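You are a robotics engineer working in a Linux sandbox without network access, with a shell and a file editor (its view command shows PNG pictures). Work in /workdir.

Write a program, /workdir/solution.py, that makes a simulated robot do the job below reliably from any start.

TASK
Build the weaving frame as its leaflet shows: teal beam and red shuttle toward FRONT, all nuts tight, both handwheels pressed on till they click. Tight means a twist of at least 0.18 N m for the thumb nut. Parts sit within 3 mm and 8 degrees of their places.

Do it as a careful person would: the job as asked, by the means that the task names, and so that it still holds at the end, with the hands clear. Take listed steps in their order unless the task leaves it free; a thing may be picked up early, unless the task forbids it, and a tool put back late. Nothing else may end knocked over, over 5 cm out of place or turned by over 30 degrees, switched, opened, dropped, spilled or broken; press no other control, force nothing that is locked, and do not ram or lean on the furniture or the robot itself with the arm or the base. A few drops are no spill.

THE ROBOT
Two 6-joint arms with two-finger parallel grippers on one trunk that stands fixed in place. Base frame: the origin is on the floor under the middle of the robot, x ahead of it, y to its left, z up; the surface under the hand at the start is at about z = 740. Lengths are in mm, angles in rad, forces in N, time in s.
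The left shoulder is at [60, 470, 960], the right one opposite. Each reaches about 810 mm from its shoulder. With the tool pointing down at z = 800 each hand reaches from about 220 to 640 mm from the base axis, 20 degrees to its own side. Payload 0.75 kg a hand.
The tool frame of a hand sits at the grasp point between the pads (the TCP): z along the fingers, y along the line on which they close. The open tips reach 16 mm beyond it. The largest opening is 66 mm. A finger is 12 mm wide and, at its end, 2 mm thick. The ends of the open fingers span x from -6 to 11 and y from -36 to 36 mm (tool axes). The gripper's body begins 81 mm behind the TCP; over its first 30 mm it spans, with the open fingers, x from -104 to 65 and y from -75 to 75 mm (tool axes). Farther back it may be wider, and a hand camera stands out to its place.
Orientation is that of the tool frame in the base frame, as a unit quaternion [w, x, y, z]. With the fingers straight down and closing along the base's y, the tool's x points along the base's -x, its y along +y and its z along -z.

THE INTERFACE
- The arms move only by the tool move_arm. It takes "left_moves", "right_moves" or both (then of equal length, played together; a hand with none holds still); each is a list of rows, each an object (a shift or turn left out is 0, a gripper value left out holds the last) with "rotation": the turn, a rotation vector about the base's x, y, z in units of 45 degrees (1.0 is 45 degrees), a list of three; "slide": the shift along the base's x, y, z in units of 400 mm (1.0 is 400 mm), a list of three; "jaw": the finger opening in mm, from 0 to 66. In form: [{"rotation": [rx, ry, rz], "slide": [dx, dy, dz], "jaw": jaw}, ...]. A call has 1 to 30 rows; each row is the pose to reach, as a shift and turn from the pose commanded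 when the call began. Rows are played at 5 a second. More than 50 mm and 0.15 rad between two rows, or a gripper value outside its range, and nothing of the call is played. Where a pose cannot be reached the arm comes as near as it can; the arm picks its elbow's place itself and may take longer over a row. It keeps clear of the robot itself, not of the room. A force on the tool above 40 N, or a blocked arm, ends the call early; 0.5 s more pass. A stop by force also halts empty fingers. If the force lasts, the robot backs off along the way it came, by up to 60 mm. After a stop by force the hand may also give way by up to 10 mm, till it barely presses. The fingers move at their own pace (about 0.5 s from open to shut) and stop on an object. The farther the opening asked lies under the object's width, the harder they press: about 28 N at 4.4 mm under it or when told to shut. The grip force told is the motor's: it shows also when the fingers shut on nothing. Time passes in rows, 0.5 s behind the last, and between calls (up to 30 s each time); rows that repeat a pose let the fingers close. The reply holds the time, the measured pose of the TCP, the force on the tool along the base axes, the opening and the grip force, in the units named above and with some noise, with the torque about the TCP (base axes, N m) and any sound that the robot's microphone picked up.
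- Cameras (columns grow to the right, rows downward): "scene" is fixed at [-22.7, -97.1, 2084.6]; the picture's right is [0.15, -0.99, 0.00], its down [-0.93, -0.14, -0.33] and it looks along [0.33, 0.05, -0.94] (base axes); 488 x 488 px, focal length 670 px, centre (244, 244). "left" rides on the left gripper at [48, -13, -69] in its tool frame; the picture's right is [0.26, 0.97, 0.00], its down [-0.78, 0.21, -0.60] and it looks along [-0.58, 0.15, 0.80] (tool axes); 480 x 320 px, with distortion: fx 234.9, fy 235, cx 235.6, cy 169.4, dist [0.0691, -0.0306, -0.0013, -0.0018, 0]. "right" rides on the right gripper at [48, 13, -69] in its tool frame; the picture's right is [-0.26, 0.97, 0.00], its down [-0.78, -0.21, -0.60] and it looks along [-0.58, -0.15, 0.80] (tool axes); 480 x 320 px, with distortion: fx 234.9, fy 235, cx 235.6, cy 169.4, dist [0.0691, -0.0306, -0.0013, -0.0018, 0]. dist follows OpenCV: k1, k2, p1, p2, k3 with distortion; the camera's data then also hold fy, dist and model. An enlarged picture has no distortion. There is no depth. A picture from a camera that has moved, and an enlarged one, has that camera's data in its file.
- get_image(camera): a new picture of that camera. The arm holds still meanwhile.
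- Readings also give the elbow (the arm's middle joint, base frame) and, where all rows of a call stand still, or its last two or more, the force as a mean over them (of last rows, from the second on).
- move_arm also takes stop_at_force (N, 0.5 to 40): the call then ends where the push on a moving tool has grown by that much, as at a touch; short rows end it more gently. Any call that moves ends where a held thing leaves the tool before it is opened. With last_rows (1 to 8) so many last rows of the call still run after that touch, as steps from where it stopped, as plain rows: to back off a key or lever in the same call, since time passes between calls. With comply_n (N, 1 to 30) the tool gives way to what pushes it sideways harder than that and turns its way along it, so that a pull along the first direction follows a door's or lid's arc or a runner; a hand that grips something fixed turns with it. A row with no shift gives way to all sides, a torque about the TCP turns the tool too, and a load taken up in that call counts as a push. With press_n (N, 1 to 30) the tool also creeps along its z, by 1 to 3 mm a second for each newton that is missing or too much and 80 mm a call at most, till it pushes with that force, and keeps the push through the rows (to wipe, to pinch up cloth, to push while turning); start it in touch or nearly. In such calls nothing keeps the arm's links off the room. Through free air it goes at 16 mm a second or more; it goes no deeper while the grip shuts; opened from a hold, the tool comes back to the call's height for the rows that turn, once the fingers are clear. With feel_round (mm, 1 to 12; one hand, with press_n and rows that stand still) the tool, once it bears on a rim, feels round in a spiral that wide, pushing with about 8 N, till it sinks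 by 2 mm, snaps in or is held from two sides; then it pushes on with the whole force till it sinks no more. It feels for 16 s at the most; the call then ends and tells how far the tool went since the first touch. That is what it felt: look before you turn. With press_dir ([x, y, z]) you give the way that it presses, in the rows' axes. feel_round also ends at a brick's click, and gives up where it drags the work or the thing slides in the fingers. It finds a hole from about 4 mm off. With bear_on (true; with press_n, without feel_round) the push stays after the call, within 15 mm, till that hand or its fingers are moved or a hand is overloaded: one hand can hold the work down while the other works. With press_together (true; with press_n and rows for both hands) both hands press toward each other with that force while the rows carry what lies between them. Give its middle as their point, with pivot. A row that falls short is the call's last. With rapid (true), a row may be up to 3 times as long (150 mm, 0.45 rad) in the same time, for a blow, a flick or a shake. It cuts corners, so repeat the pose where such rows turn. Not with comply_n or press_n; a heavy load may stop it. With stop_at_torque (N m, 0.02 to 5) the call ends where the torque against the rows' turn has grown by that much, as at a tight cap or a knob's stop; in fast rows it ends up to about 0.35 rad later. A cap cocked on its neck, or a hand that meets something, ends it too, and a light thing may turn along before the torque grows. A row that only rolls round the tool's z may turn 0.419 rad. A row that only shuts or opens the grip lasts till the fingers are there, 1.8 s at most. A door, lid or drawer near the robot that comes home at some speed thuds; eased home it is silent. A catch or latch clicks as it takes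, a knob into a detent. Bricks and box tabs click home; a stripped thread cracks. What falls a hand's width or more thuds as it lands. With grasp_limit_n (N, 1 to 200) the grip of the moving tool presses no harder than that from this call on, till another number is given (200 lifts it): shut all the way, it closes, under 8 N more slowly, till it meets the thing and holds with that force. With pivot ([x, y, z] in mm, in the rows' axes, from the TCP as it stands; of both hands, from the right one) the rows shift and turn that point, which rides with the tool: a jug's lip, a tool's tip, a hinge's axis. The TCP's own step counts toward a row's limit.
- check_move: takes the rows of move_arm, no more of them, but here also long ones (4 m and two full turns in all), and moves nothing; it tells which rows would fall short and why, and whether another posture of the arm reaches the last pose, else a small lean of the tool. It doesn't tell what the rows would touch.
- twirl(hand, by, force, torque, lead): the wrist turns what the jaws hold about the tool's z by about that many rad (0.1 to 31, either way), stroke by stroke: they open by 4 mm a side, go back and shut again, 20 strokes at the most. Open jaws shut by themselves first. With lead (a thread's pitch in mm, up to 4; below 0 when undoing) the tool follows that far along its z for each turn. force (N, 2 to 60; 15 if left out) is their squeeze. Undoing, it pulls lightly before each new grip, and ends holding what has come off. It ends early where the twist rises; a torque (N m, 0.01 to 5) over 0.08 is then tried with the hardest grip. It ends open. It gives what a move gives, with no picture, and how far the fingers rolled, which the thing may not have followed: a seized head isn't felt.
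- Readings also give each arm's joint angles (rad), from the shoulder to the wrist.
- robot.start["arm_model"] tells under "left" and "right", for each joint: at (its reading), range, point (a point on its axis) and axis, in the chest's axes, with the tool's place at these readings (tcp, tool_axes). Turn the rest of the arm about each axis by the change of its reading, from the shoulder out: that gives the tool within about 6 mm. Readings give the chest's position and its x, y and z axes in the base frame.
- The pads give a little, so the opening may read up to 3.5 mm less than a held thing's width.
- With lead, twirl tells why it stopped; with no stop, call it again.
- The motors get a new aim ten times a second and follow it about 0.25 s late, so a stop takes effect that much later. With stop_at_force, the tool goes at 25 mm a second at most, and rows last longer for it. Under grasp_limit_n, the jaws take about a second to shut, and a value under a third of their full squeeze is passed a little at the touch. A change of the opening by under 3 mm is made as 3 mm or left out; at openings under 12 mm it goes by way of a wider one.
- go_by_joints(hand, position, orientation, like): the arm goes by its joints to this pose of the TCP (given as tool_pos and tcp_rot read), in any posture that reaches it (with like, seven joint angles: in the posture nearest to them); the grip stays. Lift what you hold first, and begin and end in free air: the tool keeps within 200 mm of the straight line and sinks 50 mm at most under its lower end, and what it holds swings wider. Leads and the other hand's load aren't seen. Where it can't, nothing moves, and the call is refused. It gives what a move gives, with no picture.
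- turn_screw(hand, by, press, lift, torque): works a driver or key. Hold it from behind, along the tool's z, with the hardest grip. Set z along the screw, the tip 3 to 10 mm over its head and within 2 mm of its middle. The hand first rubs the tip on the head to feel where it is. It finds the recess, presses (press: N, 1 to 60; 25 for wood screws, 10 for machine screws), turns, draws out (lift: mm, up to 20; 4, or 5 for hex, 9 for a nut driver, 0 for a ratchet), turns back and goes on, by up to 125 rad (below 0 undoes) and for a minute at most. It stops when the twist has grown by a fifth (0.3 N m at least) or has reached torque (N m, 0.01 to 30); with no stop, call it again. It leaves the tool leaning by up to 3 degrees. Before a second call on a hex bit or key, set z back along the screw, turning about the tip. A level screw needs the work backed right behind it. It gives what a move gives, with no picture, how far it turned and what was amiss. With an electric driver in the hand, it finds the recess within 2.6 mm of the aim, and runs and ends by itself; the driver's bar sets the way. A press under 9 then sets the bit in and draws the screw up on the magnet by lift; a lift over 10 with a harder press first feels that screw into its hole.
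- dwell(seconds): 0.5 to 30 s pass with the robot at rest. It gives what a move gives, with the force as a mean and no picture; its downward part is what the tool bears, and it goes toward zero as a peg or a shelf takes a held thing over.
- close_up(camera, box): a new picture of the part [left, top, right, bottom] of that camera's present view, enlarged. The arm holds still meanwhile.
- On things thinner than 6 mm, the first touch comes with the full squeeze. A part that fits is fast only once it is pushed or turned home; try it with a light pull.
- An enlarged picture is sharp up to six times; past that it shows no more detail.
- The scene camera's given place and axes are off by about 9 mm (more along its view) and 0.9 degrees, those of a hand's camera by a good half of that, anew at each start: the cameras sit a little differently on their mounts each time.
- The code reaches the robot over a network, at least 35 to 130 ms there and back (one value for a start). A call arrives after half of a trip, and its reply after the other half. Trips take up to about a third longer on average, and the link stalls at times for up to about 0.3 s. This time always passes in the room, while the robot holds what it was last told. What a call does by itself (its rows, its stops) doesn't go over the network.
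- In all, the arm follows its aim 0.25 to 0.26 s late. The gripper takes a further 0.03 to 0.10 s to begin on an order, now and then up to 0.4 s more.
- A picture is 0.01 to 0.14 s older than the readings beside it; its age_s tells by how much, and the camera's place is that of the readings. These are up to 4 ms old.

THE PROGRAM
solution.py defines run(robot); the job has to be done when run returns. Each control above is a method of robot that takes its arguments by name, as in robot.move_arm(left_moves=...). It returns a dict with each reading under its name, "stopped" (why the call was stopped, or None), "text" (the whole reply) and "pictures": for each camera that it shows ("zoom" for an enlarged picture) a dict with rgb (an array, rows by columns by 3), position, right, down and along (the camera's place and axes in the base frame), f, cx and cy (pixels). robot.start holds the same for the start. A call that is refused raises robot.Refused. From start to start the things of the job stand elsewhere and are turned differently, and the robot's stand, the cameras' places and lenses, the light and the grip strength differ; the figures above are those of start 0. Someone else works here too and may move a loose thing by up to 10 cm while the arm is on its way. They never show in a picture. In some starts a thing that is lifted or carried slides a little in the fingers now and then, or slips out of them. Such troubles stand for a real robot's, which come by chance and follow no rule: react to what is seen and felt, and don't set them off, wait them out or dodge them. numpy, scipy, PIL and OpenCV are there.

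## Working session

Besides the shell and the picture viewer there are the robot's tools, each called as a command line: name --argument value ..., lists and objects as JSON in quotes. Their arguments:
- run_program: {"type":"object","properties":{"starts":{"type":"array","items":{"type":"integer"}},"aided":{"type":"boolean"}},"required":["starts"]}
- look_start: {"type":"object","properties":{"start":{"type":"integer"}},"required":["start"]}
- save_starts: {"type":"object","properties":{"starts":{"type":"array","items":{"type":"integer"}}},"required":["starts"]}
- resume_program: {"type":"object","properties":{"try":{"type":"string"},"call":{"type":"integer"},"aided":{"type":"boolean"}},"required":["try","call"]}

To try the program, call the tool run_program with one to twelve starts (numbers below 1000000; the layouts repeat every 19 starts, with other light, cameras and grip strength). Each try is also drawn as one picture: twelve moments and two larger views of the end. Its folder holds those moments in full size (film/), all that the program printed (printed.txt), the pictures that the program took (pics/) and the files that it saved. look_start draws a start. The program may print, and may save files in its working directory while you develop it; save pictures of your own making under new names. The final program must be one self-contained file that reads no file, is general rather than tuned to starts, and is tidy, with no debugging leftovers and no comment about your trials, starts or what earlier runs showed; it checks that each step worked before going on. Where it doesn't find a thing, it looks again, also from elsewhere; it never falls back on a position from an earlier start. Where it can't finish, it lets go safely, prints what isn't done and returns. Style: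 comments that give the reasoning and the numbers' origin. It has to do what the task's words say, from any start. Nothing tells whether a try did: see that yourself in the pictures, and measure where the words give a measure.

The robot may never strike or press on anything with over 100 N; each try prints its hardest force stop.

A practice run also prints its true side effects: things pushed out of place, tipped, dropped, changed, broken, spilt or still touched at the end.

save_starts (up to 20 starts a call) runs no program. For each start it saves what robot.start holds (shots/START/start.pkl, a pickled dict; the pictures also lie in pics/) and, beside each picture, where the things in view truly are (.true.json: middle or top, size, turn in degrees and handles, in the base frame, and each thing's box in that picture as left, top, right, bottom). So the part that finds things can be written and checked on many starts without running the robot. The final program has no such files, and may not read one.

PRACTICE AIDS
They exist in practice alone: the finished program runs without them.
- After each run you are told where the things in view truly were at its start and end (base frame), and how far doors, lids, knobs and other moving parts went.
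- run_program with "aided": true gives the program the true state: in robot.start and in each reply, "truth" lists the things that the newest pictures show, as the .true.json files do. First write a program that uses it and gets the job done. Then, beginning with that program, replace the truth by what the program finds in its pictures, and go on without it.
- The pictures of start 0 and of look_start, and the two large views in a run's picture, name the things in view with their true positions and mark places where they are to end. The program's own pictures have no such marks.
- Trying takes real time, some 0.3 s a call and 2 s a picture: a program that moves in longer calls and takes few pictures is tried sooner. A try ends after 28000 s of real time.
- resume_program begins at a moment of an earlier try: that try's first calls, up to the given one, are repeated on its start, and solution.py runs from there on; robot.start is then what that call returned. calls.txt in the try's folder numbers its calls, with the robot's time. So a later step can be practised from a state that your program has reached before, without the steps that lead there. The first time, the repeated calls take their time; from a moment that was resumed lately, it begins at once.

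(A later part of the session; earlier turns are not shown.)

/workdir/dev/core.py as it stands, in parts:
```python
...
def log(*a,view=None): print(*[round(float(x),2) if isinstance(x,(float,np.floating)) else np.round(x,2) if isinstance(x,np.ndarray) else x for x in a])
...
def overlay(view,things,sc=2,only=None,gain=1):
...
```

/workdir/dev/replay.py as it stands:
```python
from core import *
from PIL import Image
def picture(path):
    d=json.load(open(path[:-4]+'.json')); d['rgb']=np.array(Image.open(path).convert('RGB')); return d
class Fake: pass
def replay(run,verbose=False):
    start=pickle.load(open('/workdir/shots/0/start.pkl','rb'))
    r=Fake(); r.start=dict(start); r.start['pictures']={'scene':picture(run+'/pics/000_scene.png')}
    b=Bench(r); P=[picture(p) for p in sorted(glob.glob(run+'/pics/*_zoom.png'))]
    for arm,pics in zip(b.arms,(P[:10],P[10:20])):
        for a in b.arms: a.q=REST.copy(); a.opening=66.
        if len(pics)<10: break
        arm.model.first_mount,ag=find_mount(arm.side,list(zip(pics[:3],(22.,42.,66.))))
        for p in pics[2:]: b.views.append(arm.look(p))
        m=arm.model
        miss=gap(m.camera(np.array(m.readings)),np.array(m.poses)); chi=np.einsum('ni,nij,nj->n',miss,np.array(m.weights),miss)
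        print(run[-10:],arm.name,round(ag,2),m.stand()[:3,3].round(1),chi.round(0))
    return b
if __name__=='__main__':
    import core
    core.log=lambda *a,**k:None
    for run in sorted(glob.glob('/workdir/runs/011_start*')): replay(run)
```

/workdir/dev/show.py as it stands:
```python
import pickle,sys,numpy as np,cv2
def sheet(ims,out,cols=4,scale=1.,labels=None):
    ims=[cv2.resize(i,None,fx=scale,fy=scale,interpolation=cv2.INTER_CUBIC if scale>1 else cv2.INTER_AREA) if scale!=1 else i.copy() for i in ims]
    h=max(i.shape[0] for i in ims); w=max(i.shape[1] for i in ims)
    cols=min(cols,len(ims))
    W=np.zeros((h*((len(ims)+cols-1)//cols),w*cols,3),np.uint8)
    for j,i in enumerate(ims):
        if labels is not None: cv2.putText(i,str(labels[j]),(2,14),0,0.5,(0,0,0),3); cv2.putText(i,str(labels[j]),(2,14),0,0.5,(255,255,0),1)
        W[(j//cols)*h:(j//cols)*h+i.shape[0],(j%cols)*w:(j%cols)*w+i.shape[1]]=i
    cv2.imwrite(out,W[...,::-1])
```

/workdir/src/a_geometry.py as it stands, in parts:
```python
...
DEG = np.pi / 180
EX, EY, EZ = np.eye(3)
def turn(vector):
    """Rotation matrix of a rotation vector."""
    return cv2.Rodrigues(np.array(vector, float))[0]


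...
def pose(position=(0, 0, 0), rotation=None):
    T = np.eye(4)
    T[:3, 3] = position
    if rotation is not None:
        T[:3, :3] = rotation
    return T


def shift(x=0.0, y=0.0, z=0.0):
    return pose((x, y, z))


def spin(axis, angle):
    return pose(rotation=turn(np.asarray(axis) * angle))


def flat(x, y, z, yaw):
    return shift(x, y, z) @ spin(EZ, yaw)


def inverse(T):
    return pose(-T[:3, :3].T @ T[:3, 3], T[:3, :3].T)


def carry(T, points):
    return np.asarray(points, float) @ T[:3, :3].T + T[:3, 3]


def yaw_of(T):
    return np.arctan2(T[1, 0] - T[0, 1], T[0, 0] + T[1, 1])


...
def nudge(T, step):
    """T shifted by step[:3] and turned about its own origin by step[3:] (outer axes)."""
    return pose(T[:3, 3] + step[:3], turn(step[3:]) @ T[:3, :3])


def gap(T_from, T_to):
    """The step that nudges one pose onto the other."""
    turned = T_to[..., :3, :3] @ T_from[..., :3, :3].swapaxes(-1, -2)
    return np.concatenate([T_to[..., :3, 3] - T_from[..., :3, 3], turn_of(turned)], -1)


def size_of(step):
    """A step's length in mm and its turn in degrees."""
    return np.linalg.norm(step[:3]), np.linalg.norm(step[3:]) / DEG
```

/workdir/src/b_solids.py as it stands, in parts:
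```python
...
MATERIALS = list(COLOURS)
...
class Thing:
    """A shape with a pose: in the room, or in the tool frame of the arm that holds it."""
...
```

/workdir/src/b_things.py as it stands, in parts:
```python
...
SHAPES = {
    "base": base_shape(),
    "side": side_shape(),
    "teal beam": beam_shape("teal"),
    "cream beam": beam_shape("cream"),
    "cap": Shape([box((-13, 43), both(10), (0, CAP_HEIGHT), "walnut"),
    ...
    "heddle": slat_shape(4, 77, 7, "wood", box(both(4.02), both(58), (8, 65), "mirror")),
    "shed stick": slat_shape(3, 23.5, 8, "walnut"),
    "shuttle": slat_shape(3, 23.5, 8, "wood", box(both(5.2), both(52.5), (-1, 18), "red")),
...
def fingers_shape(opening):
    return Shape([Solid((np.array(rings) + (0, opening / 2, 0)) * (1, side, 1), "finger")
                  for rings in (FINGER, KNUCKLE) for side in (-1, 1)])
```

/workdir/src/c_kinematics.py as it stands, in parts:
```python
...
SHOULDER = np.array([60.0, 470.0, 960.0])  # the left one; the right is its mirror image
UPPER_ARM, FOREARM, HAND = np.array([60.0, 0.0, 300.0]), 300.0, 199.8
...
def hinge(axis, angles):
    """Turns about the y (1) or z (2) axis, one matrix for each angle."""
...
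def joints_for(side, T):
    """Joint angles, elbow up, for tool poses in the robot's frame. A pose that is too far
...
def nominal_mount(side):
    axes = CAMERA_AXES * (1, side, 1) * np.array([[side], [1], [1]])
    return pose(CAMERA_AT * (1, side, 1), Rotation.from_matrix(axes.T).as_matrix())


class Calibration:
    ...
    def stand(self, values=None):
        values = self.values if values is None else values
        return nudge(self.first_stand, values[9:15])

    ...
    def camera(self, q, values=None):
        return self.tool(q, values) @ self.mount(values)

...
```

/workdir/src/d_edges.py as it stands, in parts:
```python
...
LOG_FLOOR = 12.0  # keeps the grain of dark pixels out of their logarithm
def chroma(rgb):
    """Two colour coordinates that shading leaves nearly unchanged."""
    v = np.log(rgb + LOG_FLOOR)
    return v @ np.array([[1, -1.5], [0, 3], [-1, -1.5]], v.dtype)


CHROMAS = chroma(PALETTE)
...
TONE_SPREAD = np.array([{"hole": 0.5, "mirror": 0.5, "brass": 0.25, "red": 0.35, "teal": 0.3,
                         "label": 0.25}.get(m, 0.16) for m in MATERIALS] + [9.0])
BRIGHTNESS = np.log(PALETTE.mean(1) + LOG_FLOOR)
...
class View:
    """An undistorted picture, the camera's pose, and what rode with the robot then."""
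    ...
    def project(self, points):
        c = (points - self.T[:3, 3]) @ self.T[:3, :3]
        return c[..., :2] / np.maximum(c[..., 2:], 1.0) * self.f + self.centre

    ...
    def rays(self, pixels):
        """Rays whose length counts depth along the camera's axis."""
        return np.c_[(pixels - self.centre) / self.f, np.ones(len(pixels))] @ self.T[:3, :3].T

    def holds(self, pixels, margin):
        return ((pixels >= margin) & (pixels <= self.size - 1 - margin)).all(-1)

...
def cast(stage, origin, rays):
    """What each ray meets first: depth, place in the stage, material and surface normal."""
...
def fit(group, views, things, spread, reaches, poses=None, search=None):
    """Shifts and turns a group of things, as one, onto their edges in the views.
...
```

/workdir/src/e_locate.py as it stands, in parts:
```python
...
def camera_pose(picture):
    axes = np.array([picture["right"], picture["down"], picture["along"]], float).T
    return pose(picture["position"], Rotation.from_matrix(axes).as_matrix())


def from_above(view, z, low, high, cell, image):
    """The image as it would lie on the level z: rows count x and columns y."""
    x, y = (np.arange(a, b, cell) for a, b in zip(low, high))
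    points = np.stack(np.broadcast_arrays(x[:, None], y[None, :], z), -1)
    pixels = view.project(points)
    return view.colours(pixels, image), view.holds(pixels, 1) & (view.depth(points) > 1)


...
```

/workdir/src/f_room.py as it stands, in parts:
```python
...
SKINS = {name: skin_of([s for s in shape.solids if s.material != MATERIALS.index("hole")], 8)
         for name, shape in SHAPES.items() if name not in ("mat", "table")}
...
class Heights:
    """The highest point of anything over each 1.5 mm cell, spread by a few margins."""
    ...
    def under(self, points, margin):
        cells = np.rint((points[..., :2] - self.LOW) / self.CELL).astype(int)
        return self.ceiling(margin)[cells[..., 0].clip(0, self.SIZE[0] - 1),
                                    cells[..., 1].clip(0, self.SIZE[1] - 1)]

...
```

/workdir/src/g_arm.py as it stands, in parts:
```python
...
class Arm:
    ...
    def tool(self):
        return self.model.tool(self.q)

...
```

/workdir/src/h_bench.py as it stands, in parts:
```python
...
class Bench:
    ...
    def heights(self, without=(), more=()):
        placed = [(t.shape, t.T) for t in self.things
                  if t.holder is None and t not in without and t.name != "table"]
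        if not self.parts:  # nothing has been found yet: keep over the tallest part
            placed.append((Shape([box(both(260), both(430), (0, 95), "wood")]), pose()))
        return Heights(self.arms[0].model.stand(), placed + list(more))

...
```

View /workdir/pics/a.png

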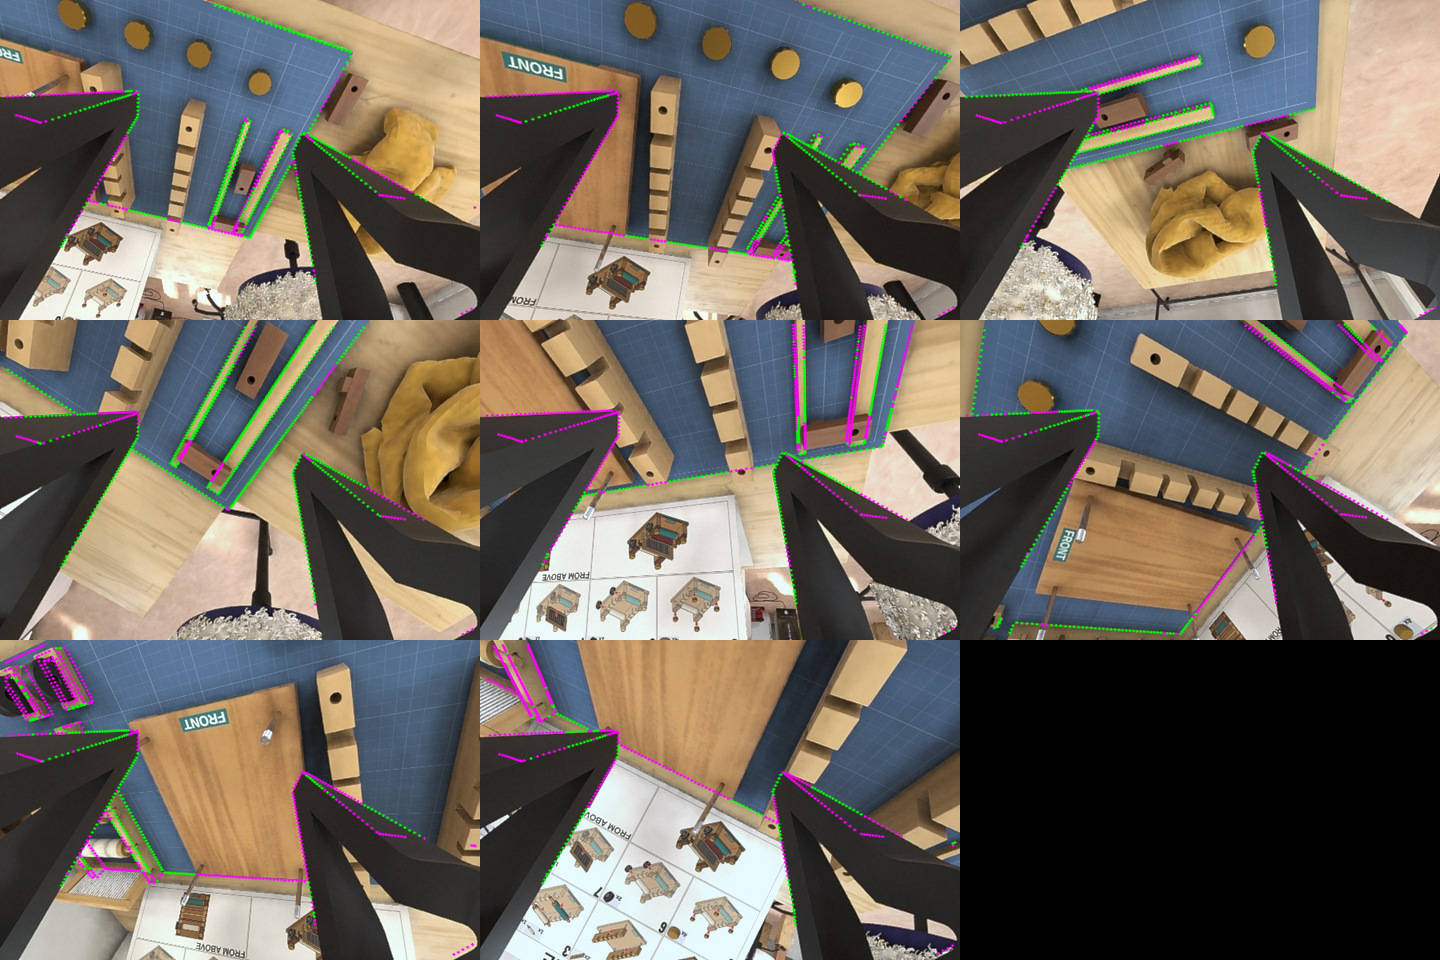

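```bash
cd /workdir/dev && cat > t17.py <<'EOF'
from replay import *
import core; core.log=lambda *a,**k:None
D={}
for run in sorted(glob.glob('/workdir/runs/011_start*')):
    b=replay(run)
    D[run[-2:]]=[(a.side,a.model.first_stand,a.model.first_mount,np.array(a.model.readings),np.array(a.model.poses),np.array(a.model.weights),a.model.stand()) for a in b.arms]
pickle.dump(D,open('cal011.pkl','wb'))
EOF
python3 t17.py >/dev/null; cat > t18.py <<'EOF'
from core import *
from scipy.optimize import least_squares
D=pickle.load(open('cal011.pkl','rb'))
base=dict(q=[.04]*6,sag=[.01]*3,mount=[.4]*3+[.004]*3)
def cam(side,q,P,stand,fm):
    g=lambda k,n:P.get(k,np.zeros(n))
    e=np.zeros(q.shape)+P['q']; up=np.sin(q[:,1]+.2); fo=np.sin(q[:,1]+q[:,2]); ha=np.sin(q[:,1]+q[:,2]+q[:,4])
    e[:,1]+=P['sag'][0]*(up+fo/2-1.2); e[:,2]+=P['sag'][1]*(fo+ha/4-1); e[:,4]+=P['sag'][2]*ha
    e+=g('gain',6)*(q-[.6,.5,1.3,0,1.3,.5])
    q=q+e
    s=pose(SHOULDER*(1,side,1)+g('sh',6)[:3],turn(g('sh',6)[3:]))@hinge(2,-side*q[:,0])@hinge(1,q[:,1])
    el=s@pose(UPPER_ARM+g('len',3)[0]*EZ)@hinge(1,q[:,2])
    w=el@shift(z=FOREARM+g('len',3)[1])@hinge(2,-side*q[:,3])@hinge(1,q[:,4])@pose(np.r_[g('pre',4)[:2],0],turn(np.r_[g('pre',4)[2:],0]))
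    t=w@hinge(2,-side*q[:,5])@shift(z=HAND+g('len',3)[2])@pose(np.r_[g('post',4)[:2],0],turn(np.r_[g('post',4)[2:],0]))
    return stand@t@nudge(fm,P['mount'])
def run(extra,show=False):
    spec={**base,**extra}; sp=np.concatenate(list(spec.values())); idx=np.cumsum([0]+[len(v) for v in spec.values()]); tot=[]
    for s,arms in D.items():
        arms=[a for a in arms if len(a[3])]
        def res(x):
            st=nudge(arms[0][6],x[:6]); r=[x[:6]/[30,30,4,.004,.004,.04]]
            for k,(side,fs,fm,q,p,w,_) in enumerate(arms):
                v=x[6+k*len(sp):6+(k+1)*len(sp)]; P={n:(v*sp)[idx[i]:idx[i+1]] for i,n in enumerate(spec)}
                m=gap(cam(side,q,P,st,fm),p); r+=[v,np.einsum('nji,nj->ni',np.linalg.cholesky(w),m).ravel()]
            return np.concatenate(r)
        o=least_squares(res,np.zeros(6+len(sp)*len(arms)),x_scale='jac',max_nfev=15); tot.append(2*o.cost)
        if show:
            for k in range(len(arms)):
                v=o.x[6+k*len(sp):6+(k+1)*len(sp)]*sp; print(s,k,(v*np.where(sp<.1,1e3,1)).round(1))
    print(list(extra),np.round(tot))
if __name__=='__main__':
  for e in [{},dict(sh=[10]*3+[.02]*3),dict(pre=[10,10,.04,.04]),dict(post=[10,10,.04,.04]),dict(len=[5]*3),dict(gain=[.01]*6)]: run(e)
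EOF
python3 t18.py
```

```text
[] [ 33.  31. 107.  54.  25.   7.  26.  47.  21.  30.]
['sh'] [17. 13. 92. 27. 18.  7. 14. 24. 17. 22.]
['pre'] [29. 25. 88. 46. 20.  7. 20. 37. 19. 27.]
['post'] [ 31.  30. 103.  51.  23.   7.  25.  42.  20.  27.]
['len'] [27. 24. 73. 37. 20.  7. 17. 35. 19. 25.]
['gain'] [29. 28. 72. 43. 21.  7. 23. 34. 18. 25.]
```

```bash
cd /workdir/dev && cat > t19.py <<'EOF'
from t18 import *
import t18
for S in ('25','26','34'):
  arms=D[S]
  spec=base; sp=np.concatenate(list(spec.values())); idx=np.cumsum([0]+[len(v) for v in spec.values()])
  def res(x,show=False):
    st=nudge(arms[1][6],x[:6]); r=[x[:6]/[30,30,4,.004,.004,.04]]
    for k,(side,fs,fm,q,p,w,_) in enumerate(arms):
        v=x[6+k*len(sp):6+(k+1)*len(sp)]; P={n:(v*sp)[idx[i]:idx[i+1]] for i,n in enumerate(spec)}
        m=gap(cam(side,q,P,st,fm),p); r+=[v,np.einsum('nji,nj->ni',np.linalg.cholesky(w),m).ravel()]
        if show: print(S,st[:3,3].round(1),(v*sp*np.where(sp<.1,1e3,1)).round(1)); print(np.c_[q.round(2),(m*[1,1,1,1e3,1e3,1e3]).round(1),(r[-1].reshape(-1,6)**2).sum(1).round()]) if S=='25' else 0
    return np.concatenate(r)
  o=least_squares(res,np.zeros(6+len(sp)*2),x_scale='jac',loss='soft_l1'); res(o.x,True)
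EOF
python3 t19.py
```

```text
25 [-493.    80.9 -749. ] [ 18.9   6.7 -17.6   5.3 -71.3   9.7  -3.   -0.9   0.1  -0.1  -0.   -0.1   1.3  -0.3   0.2]
[[ 0.81  0.19  1.69 -0.    1.27  0.82 -0.1   0.3  -0.7  -1.   -0.6   0.7   2.  ]
 [ 0.91  0.65  1.09 -0.01  1.49  0.9   0.4   0.3   0.1   0.5   0.9  -0.4   2.  ]
 [ 0.64  0.47  1.4  -0.02  1.37  1.68  0.4   0.1   0.3  -2.3   0.3  -1.5   3.  ]
 [ 0.33  0.84  0.76  0.27  1.67  0.61  0.    0.1  -0.    0.1   2.    0.9   1.  ]
 [ 0.6   0.79  0.89  0.01  1.4   0.06  0.2  -0.9   0.6  -2.3   2.6   0.9  10.  ]
 [ 0.84  0.73  0.96 -0.24  1.59 -0.48 -0.2   0.1  -0.2  -3.6  -0.3  -0.2   5.  ]
 [ 0.84  0.95  0.56  0.25  1.57  0.31 -0.7   2.2  -1.2   2.   -4.9   0.6  53.  ]
 [ 0.84  0.79  1.03 -0.07  0.89  0.87  0.4   0.2   0.7  -0.4   1.7  -1.9   3.  ]]
25 [-493.    80.9 -749. ] [-18.6 -14.   10.4  -3.1  -8.  -22.1   6.5  -3.1  10.9   0.4  -0.   -0.2   0.2  -0.6   0.3]
[[ 0.28 -0.16  2.11  0.    1.2   0.27  0.1   0.1   0.2  -0.6   0.1   0.2   0.  ]
 [ 0.64  0.25  1.78 -0.    1.12  0.67  0.    0.2  -0.   -1.1   0.5   2.9   4.  ]
 [ 0.19  0.8   0.88  0.02  1.66  0.49  0.4  -0.2  -0.2   1.6   1.3  -0.7   1.  ]
 [ 0.34  0.71  1.04  0.02  1.42 -0.16 -0.3  -0.6  -0.3   2.7  -2.   -4.2   7.  ]
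 [ 0.62  0.25  1.8  -0.32  1.   -0.52 -0.1  -0.5  -0.1   2.5   0.7  -0.6   1.  ]
 [ 0.64  0.61  1.21  0.23  1.38  0.09 -0.   -1.    0.1  -0.7  -1.5  -0.    8.  ]
 [ 0.65  0.76  0.94 -0.03  1.27  0.68 -0.6   0.7   0.1   0.1  -0.1   1.    5.  ]]
26 [-435.5  -15.6 -749.6] [-16.7 -10.3  11.5  33.1 -15.4  50.    1.4   2.7   4.3   0.2  -0.3  -0.1  -0.5  -1.1   0.6]
26 [-435.5  -15.6 -749.6] [-18.  -13.5  10.1  54.  -23.6  27.2   5.   -1.9   6.3   0.    0.1  -0.3  -1.4   0.1  -0. ]
34 [-470.2  -68.5 -748.7] [-16.    5.7  -4.   27.9  62.7 -31.7  -1.1   3.    5.8   0.1  -0.2  -0.   -2.2  -0.3   1.1]
34 [-470.2  -68.5 -748.7] [ 12.   -1.6   9.7 -25.3  17.5 -13.6   0.   -0.9   2.5  -0.    0.2  -0.1   2.   -0.2  -0.9]
```

```bash
cd /workdir && cat > src/g_search.py <<'EOF'

# ======================================================================================
# Searching the pictures for a part: its colour tells where to try, its edges decide.
# ======================================================================================

UPRIGHT, ON_SIDE, ON_OTHER_SIDE, UPSIDE_DOWN = (spin(EX, a * np.pi / 2) for a in (0, 1, -1, 2))
FLAT_DOWN = [UPRIGHT, spin(EY, np.pi / 2), spin(EY, -np.pi / 2)]
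# For each kind: how many there are, the colour to look for, and the ways it can lie.
KINDS = {
    "base": (1, "board", [UPRIGHT]),
    "side": (2, "wood", [UPRIGHT, ON_SIDE]),
    "teal beam": (1, "teal", [UPRIGHT]),
    "cream beam": (1, "cream", [UPRIGHT]),
    "heddle": (1, "wood", FLAT_DOWN[:2]),
    "shuttle": (1, "red", FLAT_DOWN[:2]),
    "shed stick": (1, "walnut", FLAT_DOWN[:2]),
    "wheel": (2, "black", [UPRIGHT, ON_SIDE, ON_OTHER_SIDE]),
    "nut": (4, "brass", [UPRIGHT, UPSIDE_DOWN, ON_SIDE]),
    "cap": (4, "walnut", [UPRIGHT, ON_SIDE, ON_OTHER_SIDE, UPSIDE_DOWN]),
}
# The places that the mat's rack and cradles have for parts; they are tried first.
HOLDERS = {"shuttle": [(-75, -245, 16.7)], "shed stick": [(-28, -245, 16.6)],
           "teal beam": [(27, -245, 22)], "cream beam": [(93, -245, 22)],
           "heddle": [(148, -245, 11.6)], "wheel": [(-134, -150, 23.4), (-134, -220, 23.4)]}
HALF_TURN = spin(EZ, np.pi)


def doubt_of(across, up, tilt, yaw):
    """A pose's covariance from its spreads in mm and degrees."""
    return np.diag(np.array([across, across, up, tilt * DEG, tilt * DEG, yaw * DEG]) ** 2)


def covered(view, stage):
    """The pixels that these things take up, and a little more."""
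    mask = np.zeros(view.rgb.shape[:2], np.uint8)
    for thing, T in stage:
        for solid in thing.shape.solids[thing.name in ("mat", "table"):]:
            corners = carry(T, solid.corners)
            if view.depth(corners).max() > 30:
                pixels = view.project(corners).clip(-3000, 3000)
                cv2.fillConvexPoly(mask, cv2.convexHull(np.rint(pixels).astype(np.int32)), 1)
    return cv2.dilate(mask, np.ones((3, 3))) > 0


def looks_like(view, material):
    """For each pixel, from 0 to 1, whether it has that material's colour."""
    k = MATERIALS.index(material)
    rgb = cv2.GaussianBlur(view.rgb, (0, 0), 0.8)
    off = np.linalg.norm(chroma(rgb) - CHROMAS[k], axis=2) / TONE_SPREAD[k]
    # Brightness counts against the mat's: shade takes much away, a gleam adds little.
    light = np.log(rgb.mean(2) + LOG_FLOOR) - BRIGHTNESS[k]
    if view.blue.mean() > 0.02:
        light -= np.log(np.median(rgb[view.blue].mean(1)) + LOG_FLOOR) - BRIGHTNESS[0]
    off = np.hypot(off, np.maximum(light - 0.25, -0.7 - light).clip(0) / 0.12)
    return (1 / (1 + (off / 2) ** 4) * ~view.blue).astype(np.float32)


def lay(name, T, heights):
    """The part at that place, tipped and lowered till it lies as low as it can."""
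    shape = SHAPES[name]
    T, middle = T @ pose(shape.middle), shape.middle
    tips = np.arange(-27, 28, 3) * DEG if name == "cap" else [0]
    trials = np.array([nudge(T, np.r_[0, 0, 0, a, b, 0]) @ pose(-middle)
                       for a, b in itertools.product(tips, repeat=2)])
    points = SKINS[name] @ trials[:, :3, :3].swapaxes(1, 2) + trials[:, None, :3, 3]
    lifts = (heights.under(points, 0.0) - points[..., 2]).max(1)
    tipped = np.linalg.norm(gap(trials, T)[:, 3:], axis=1)
    best = np.argmin(lifts + 4 * tipped)
    return shift(z=lifts[best]) @ trials[best]


def likely_places(name, views, things, heights, count):
    """Poses, best first, at which the part would account for colour not accounted for."""
    _, material, rests = KINDS[name]
    shape, cell, low, high = SHAPES[name], 3.0, (-230.0, -420.0), (230.0, 480.0)
    votes = []
    for view in views:
        taken = covered(view, view.stage(things))
        votes.append(np.dstack([(2 * looks_like(view, material) - 1) * ~taken, ~taken]))
    coloured = np.concatenate([s.corners for s in shape.solids
                               if s.material == MATERIALS.index(material)])
    places = []
    for rest in rests:
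        corners = carry(rest, coloured - shape.middle)
        level = (corners[:, 2].max() + corners[:, 2].min()) / 2 - carry(
            rest, shape.corners - shape.middle)[:, 2].min()
        total = 0
        for view, vote in zip(views, votes):
            laid, seen = from_above(view, level + 2, low, high, cell, vote.astype(np.float32))
            total = total + laid * seen[..., None]
        evidence = (total[..., 0] / (total[..., 1] + 0.7)).astype(np.float32)
        size = int(np.abs(corners).max() * 1.5 / cell) + 5
        scores, yaws = [], np.arange(0, 180, np.clip(400 / shape.radius, 4, 15)) * DEG
        for yaw in yaws:
            inside = np.zeros((2 * size + 1,) * 2, np.uint8)
            cells = carry(spin(EZ, yaw), corners)[:, 1::-1] / cell + size
            cv2.fillConvexPoly(inside, cv2.convexHull(np.rint(cells).astype(np.int32)), 1)
            around = cv2.dilate(inside, np.ones((9, 9))) - cv2.dilate(inside, np.ones((3, 3)))
            kernel = inside / inside.sum() - 0.5 * around / around.sum()
            scores.append(cv2.filter2D(evidence, -1, kernel.astype(np.float32)))
        best, yaw_at = np.max(scores, 0), yaws[np.argmax(scores, 0)]
        for _ in range(count):
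            i, j = np.unravel_index(best.argmax(), best.shape)
            if best[i, j] < 0.3:
                break
            for half in (pose(), HALF_TURN):
                T = flat(*(low + cell * np.array([i, j])), 0, yaw_at[i, j]) @ half @ rest
                places.append((best[i, j], lay(name, T @ pose(-shape.middle), heights)))
            cv2.circle(best, (int(j), int(i)), int(min(shape.radius, 35) / cell), -9, -1)
    return sorted(places, key=lambda pair: -pair[0])


def best_views(thing, T, views, things, count):
    """The views that show most of a thing at that pose, the nearer the better."""
    points = carry(T, SKINS[thing.name][::1 + len(SKINS[thing.name]) // 60])
    worth = np.zeros(len(views))
    for k, view in enumerate(views):
        depth = view.depth(points)
        inside = view.holds(view.project(points), 3) & (depth > 20)
        if inside.any():
            stage = [(t, P) for t, P in view.stage(things) if t is not thing]
            met = cast(stage, view.T[:3, 3], view.rays(view.project(points[inside])))[0]
            worth[k] = (met > depth[inside] - 3).sum() / len(points) / np.median(depth[inside])
    return [views[k] for k in np.argsort(-worth)[:count] if worth[k] > 0.25 * worth.max()]


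def try_at(thing, T, views, things, rough=1.0):
    """Fits a part from a rough pose. Returns how well its edges show, and the pose."""
    views = best_views(thing, T, views, things, 4)
    if not views:
        return 0.0, T
    loose = thing.name == "cap"
    spread = doubt_of(5 * rough, 4 if loose else 1.5, 12 if loose else 1.5, 8 * rough)
    turns = np.linspace(-1, 1, 7) * rough * 8 / thing.shape.radius
    middle = carry(T, thing.shape.middle) - T[:3, 3]
    search = np.array([np.r_[(x, y, 0) - np.cross(EZ * yaw, middle), 0, 0, yaw] for x, y, yaw in
                       itertools.product(*[np.linspace(-8, 8, 9) * rough] * 2, turns)])
    (T,), _, share, count = fit([thing], views, things, spread, (10 * rough, 4.0, 2.5, 1.5),
                                [T], search)
    return share * count / (count + 8), T
EOF
git mv 2>/dev/null; mv src/g_arm.py src/h_arm.py; mv src/h_bench.py src/i_bench.py
cat > dev/t20.py <<'EOF'
from replay import *
import core; core.log=lambda *a,**k:None
for run in sorted(glob.glob('/workdir/runs/011_start*'))+['/workdir/runs/010_start0']:
    b=replay(run); 
    if len(b.views)<16: continue
    n=0
    for arm,vs in zip(b.arms,(b.views[:8],b.views[8:])):
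        P=[picture(p) for p in sorted(glob.glob(run+'/pics/*_zoom.png'))][n+2:n+10]; n+=10
        for v,p in zip(vs,P):
            q=joints_for(arm.side,camera_pose(p)@inverse(nominal_mount(arm.side))); v.T=arm.model.camera(q)
            v.riders=[('fingers',arm.model.tool(q))]
    pickle.dump(([(v.rgb.astype(np.float16),v.f,v.centre,v.T,v.riders) for v in b.views],[a.model.stand() for a in b.arms]),open(f'/workdir/dev/sv{run.split("start")[1]}.pkl','wb'))
EOF
cd dev; python3 t20.py > /dev/null; cat > t21.py <<'EOF'
from core import *
def survey(s):
    vs,stands=pickle.load(open(f'/workdir/dev/sv{s}.pkl','rb')); views=[]
    for rgb,f,c,T,r in vs:
        v=View(dict(rgb=rgb.astype(np.float32),f=f,cx=c[0]+.5,cy=c[1]+.5),T); v.riders=[(Thing('fingers',fingers_shape(66.)),r[0][1])]; views.append(v)
    return views,stands
NAMES={'frame base':'base','frame side':'side','teal cloth beam':'teal beam','cream warp beam':'cream beam','bearing cap':'cap','red stick shuttle':'shuttle','handwheel':'wheel','thumb nut':'nut'}
if __name__=='__main__':
  for s in sys.argv[1:]:
    views,stands=survey(s)
    things=[Thing(n,SHAPES[n],pose()) for n in ('mat','table')]
    for name,(n,_,_) in KINDS.items():
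        t0=time.time()
        H=Heights(stands[0],[(t.shape,t.T) for t in things if t.name!='table'])
        pl=[(9,pose(p)) for p in HOLDERS.get(name,[])] or likely_places(name,views,things,H,n+1)
        t1=time.time(); out=[]
        for sc,T in pl:
            th=Thing(name,SHAPES[name]); a,T2=try_at(th,T,views,things); th.T=T2; out.append((a,sc,th,T))
        out.sort(key=lambda o:-o[0]); got=[]
        for a,sc,th,T in out:
            new=all(np.linalg.norm(th.middle-g.middle)>15 for g in got) and len(got)<n
            if new: got.append(th)
            if new or name in('cap','nut','base') and a>.5: print('  *' if new else '   ',name,round(a,2),round(sc,2),th.middle.round(1),(th.T[:3,2]).round(2),round(yaw_of(th.T)/DEG),np.round(size_of(gap(T,th.T))))
        things+=got; print(name,len(pl),round(t1-t0,1),round(time.time()-t1,1))
    sheet([overlay(v,things,sc=1) for v in views[:12]],'/workdir/pics/a.png',cols=3)
EOF
python3 t21.py 25
```

```text
  * base 0.59 1.04 [34.7  1.1 40.5] [ 0. -0.  1.] 0 [1. 0.]
    base 0.51 1.04 [34.9  1.1 40.5] [ 0. -0.  1.] 180 [1. 0.]
base 4 0.4 0.5
  * side 0.89 0.92 [ 40.2 217.8  21.9] [-0.   -0.01  1.  ] 1 [4. 1.]
  * side 0.69 0.8 [ 25.4 124.1  21.2] [ 0.   -0.03  1.  ] -174 [2. 3.]
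side 12 0.6 1.3
  * teal beam 0.63 9 [  26.5 -251.2   22.2] [-0.   -0.02  1.  ] 0 [1. 1.]
teal beam 1 0.0 0.1
  * cream beam 0.86 9 [  92.8 -250.7   22.7] [-0.01  0.    1.  ] 0 [1. 1.]
cream beam 1 0.0 0.1
  * heddle 0.63 9 [ 147.6 -246.    47. ] [-0.01 -0.    1.  ] 0 [1. 1.]
heddle 1 0.0 0.1
  * shuttle 0.59 9 [ -75.5 -245.3   24.7] [0.01 0.01 1.  ] 0 [1. 1.]
shuttle 1 0.0 0.1
  * shed stick 0.9 9 [ -28.5 -245.1   25.4] [-0.02  0.01  1.  ] 0 [1. 1.]
shed stick 1 0.0 0.1
  * wheel 0.59 9 [-133.9 -220.1   23.6] [-0.  0.  1.] 0 [0. 0.]
  * wheel 0.55 9 [-133.9 -150.1   23.2] [0.   0.01 1.  ] 0 [0. 0.]
wheel 2 0.0 0.1
  * nut 0.79 0.79 [-125.2   84.6    9.3] [-0.   -0.01  1.  ] 177 [1. 3.]
    nut 0.78 0.79 [-125.3   84.6    9.3] [-0.   -0.01  1.  ] 1 [1. 1.]
  * nut 0.78 0.67 [-115.9  277.2    8. ] [-0.  0.  1.] -179 [2. 1.]
    nut 0.77 0.67 [-115.9  277.2    8. ] [-0.    0.01  1.  ] -1 [2. 1.]
  * nut 0.77 0.64 [-124.6  146.1    7.5] [-0.01  0.    1.  ] 176 [2. 4.]
    nut 0.76 0.64 [-124.6  146.1    7.5] [-0.01  0.    1.  ] 4 [2. 4.]
    nut 0.52 0.67 [-116.   277.3    8.2] [ 0.  0. -1.] -49 [2. 0.]
    nut 0.52 0.67 [-116.   277.4    8.2] [ 0.  0. -1.] 146 [2. 0.]
  * nut 0.24 0.6 [ 28.7 426.9  22.7] [-0.68  0.73 -0.  ] -137 [8. 2.]
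nut 30 0.4 1.2
  * cap 0.81 0.93 [ 24.7 303.2   8. ] [0.17 0.04 0.99] -176 [1. 4.]
  * cap 0.81 0.81 [131.8 308.1  10.5] [-0.01  0.02  1.  ] -91 [ 4. 12.]
    cap 0.74 0.93 [ 24.8 303.2   8. ] [0.16 0.03 0.99] 4 [ 5. 19.]
    cap 0.73 0.93 [ 25.7 303.4  13.9] [-0.16 -0.03 -0.99] 18 [ 3. 10.]
    cap 0.68 0.81 [131.8 308.1  10.6] [-0.02  0.02  1.  ] 89 [ 4. 14.]
    cap 0.65 0.81 [131.8 308.2  16.5] [ 0.02 -0.02 -1.  ] 168 [ 4. 12.]
    cap 0.65 0.93 [ 25.6 303.4  13.7] [-0.17 -0.03 -0.99] -161 [ 7. 11.]
  * cap 0.62 0.62 [-121.5  379.6   -1.6] [-0.14  0.01  0.99] -1 [12. 10.]
    cap 0.62 0.81 [131.9 308.3  16.4] [ 0.02 -0.02 -1.  ] -1 [ 2. 12.]
    cap 0.57 0.62 [-121.6  379.7   -1.7] [-0.17 -0.    0.99] 178 [10. 11.]
    cap 0.5 0.94 [ 24.4 304.3   6.7] [-0.07  1.   -0.01] 14 [ 1. 10.]
  * cap 0.41 0.53 [ -33.3 -421.8   -2. ] [-0.01  0.34  0.94] 0 [ 6. 18.]
cap 40 0.9 2.0
```

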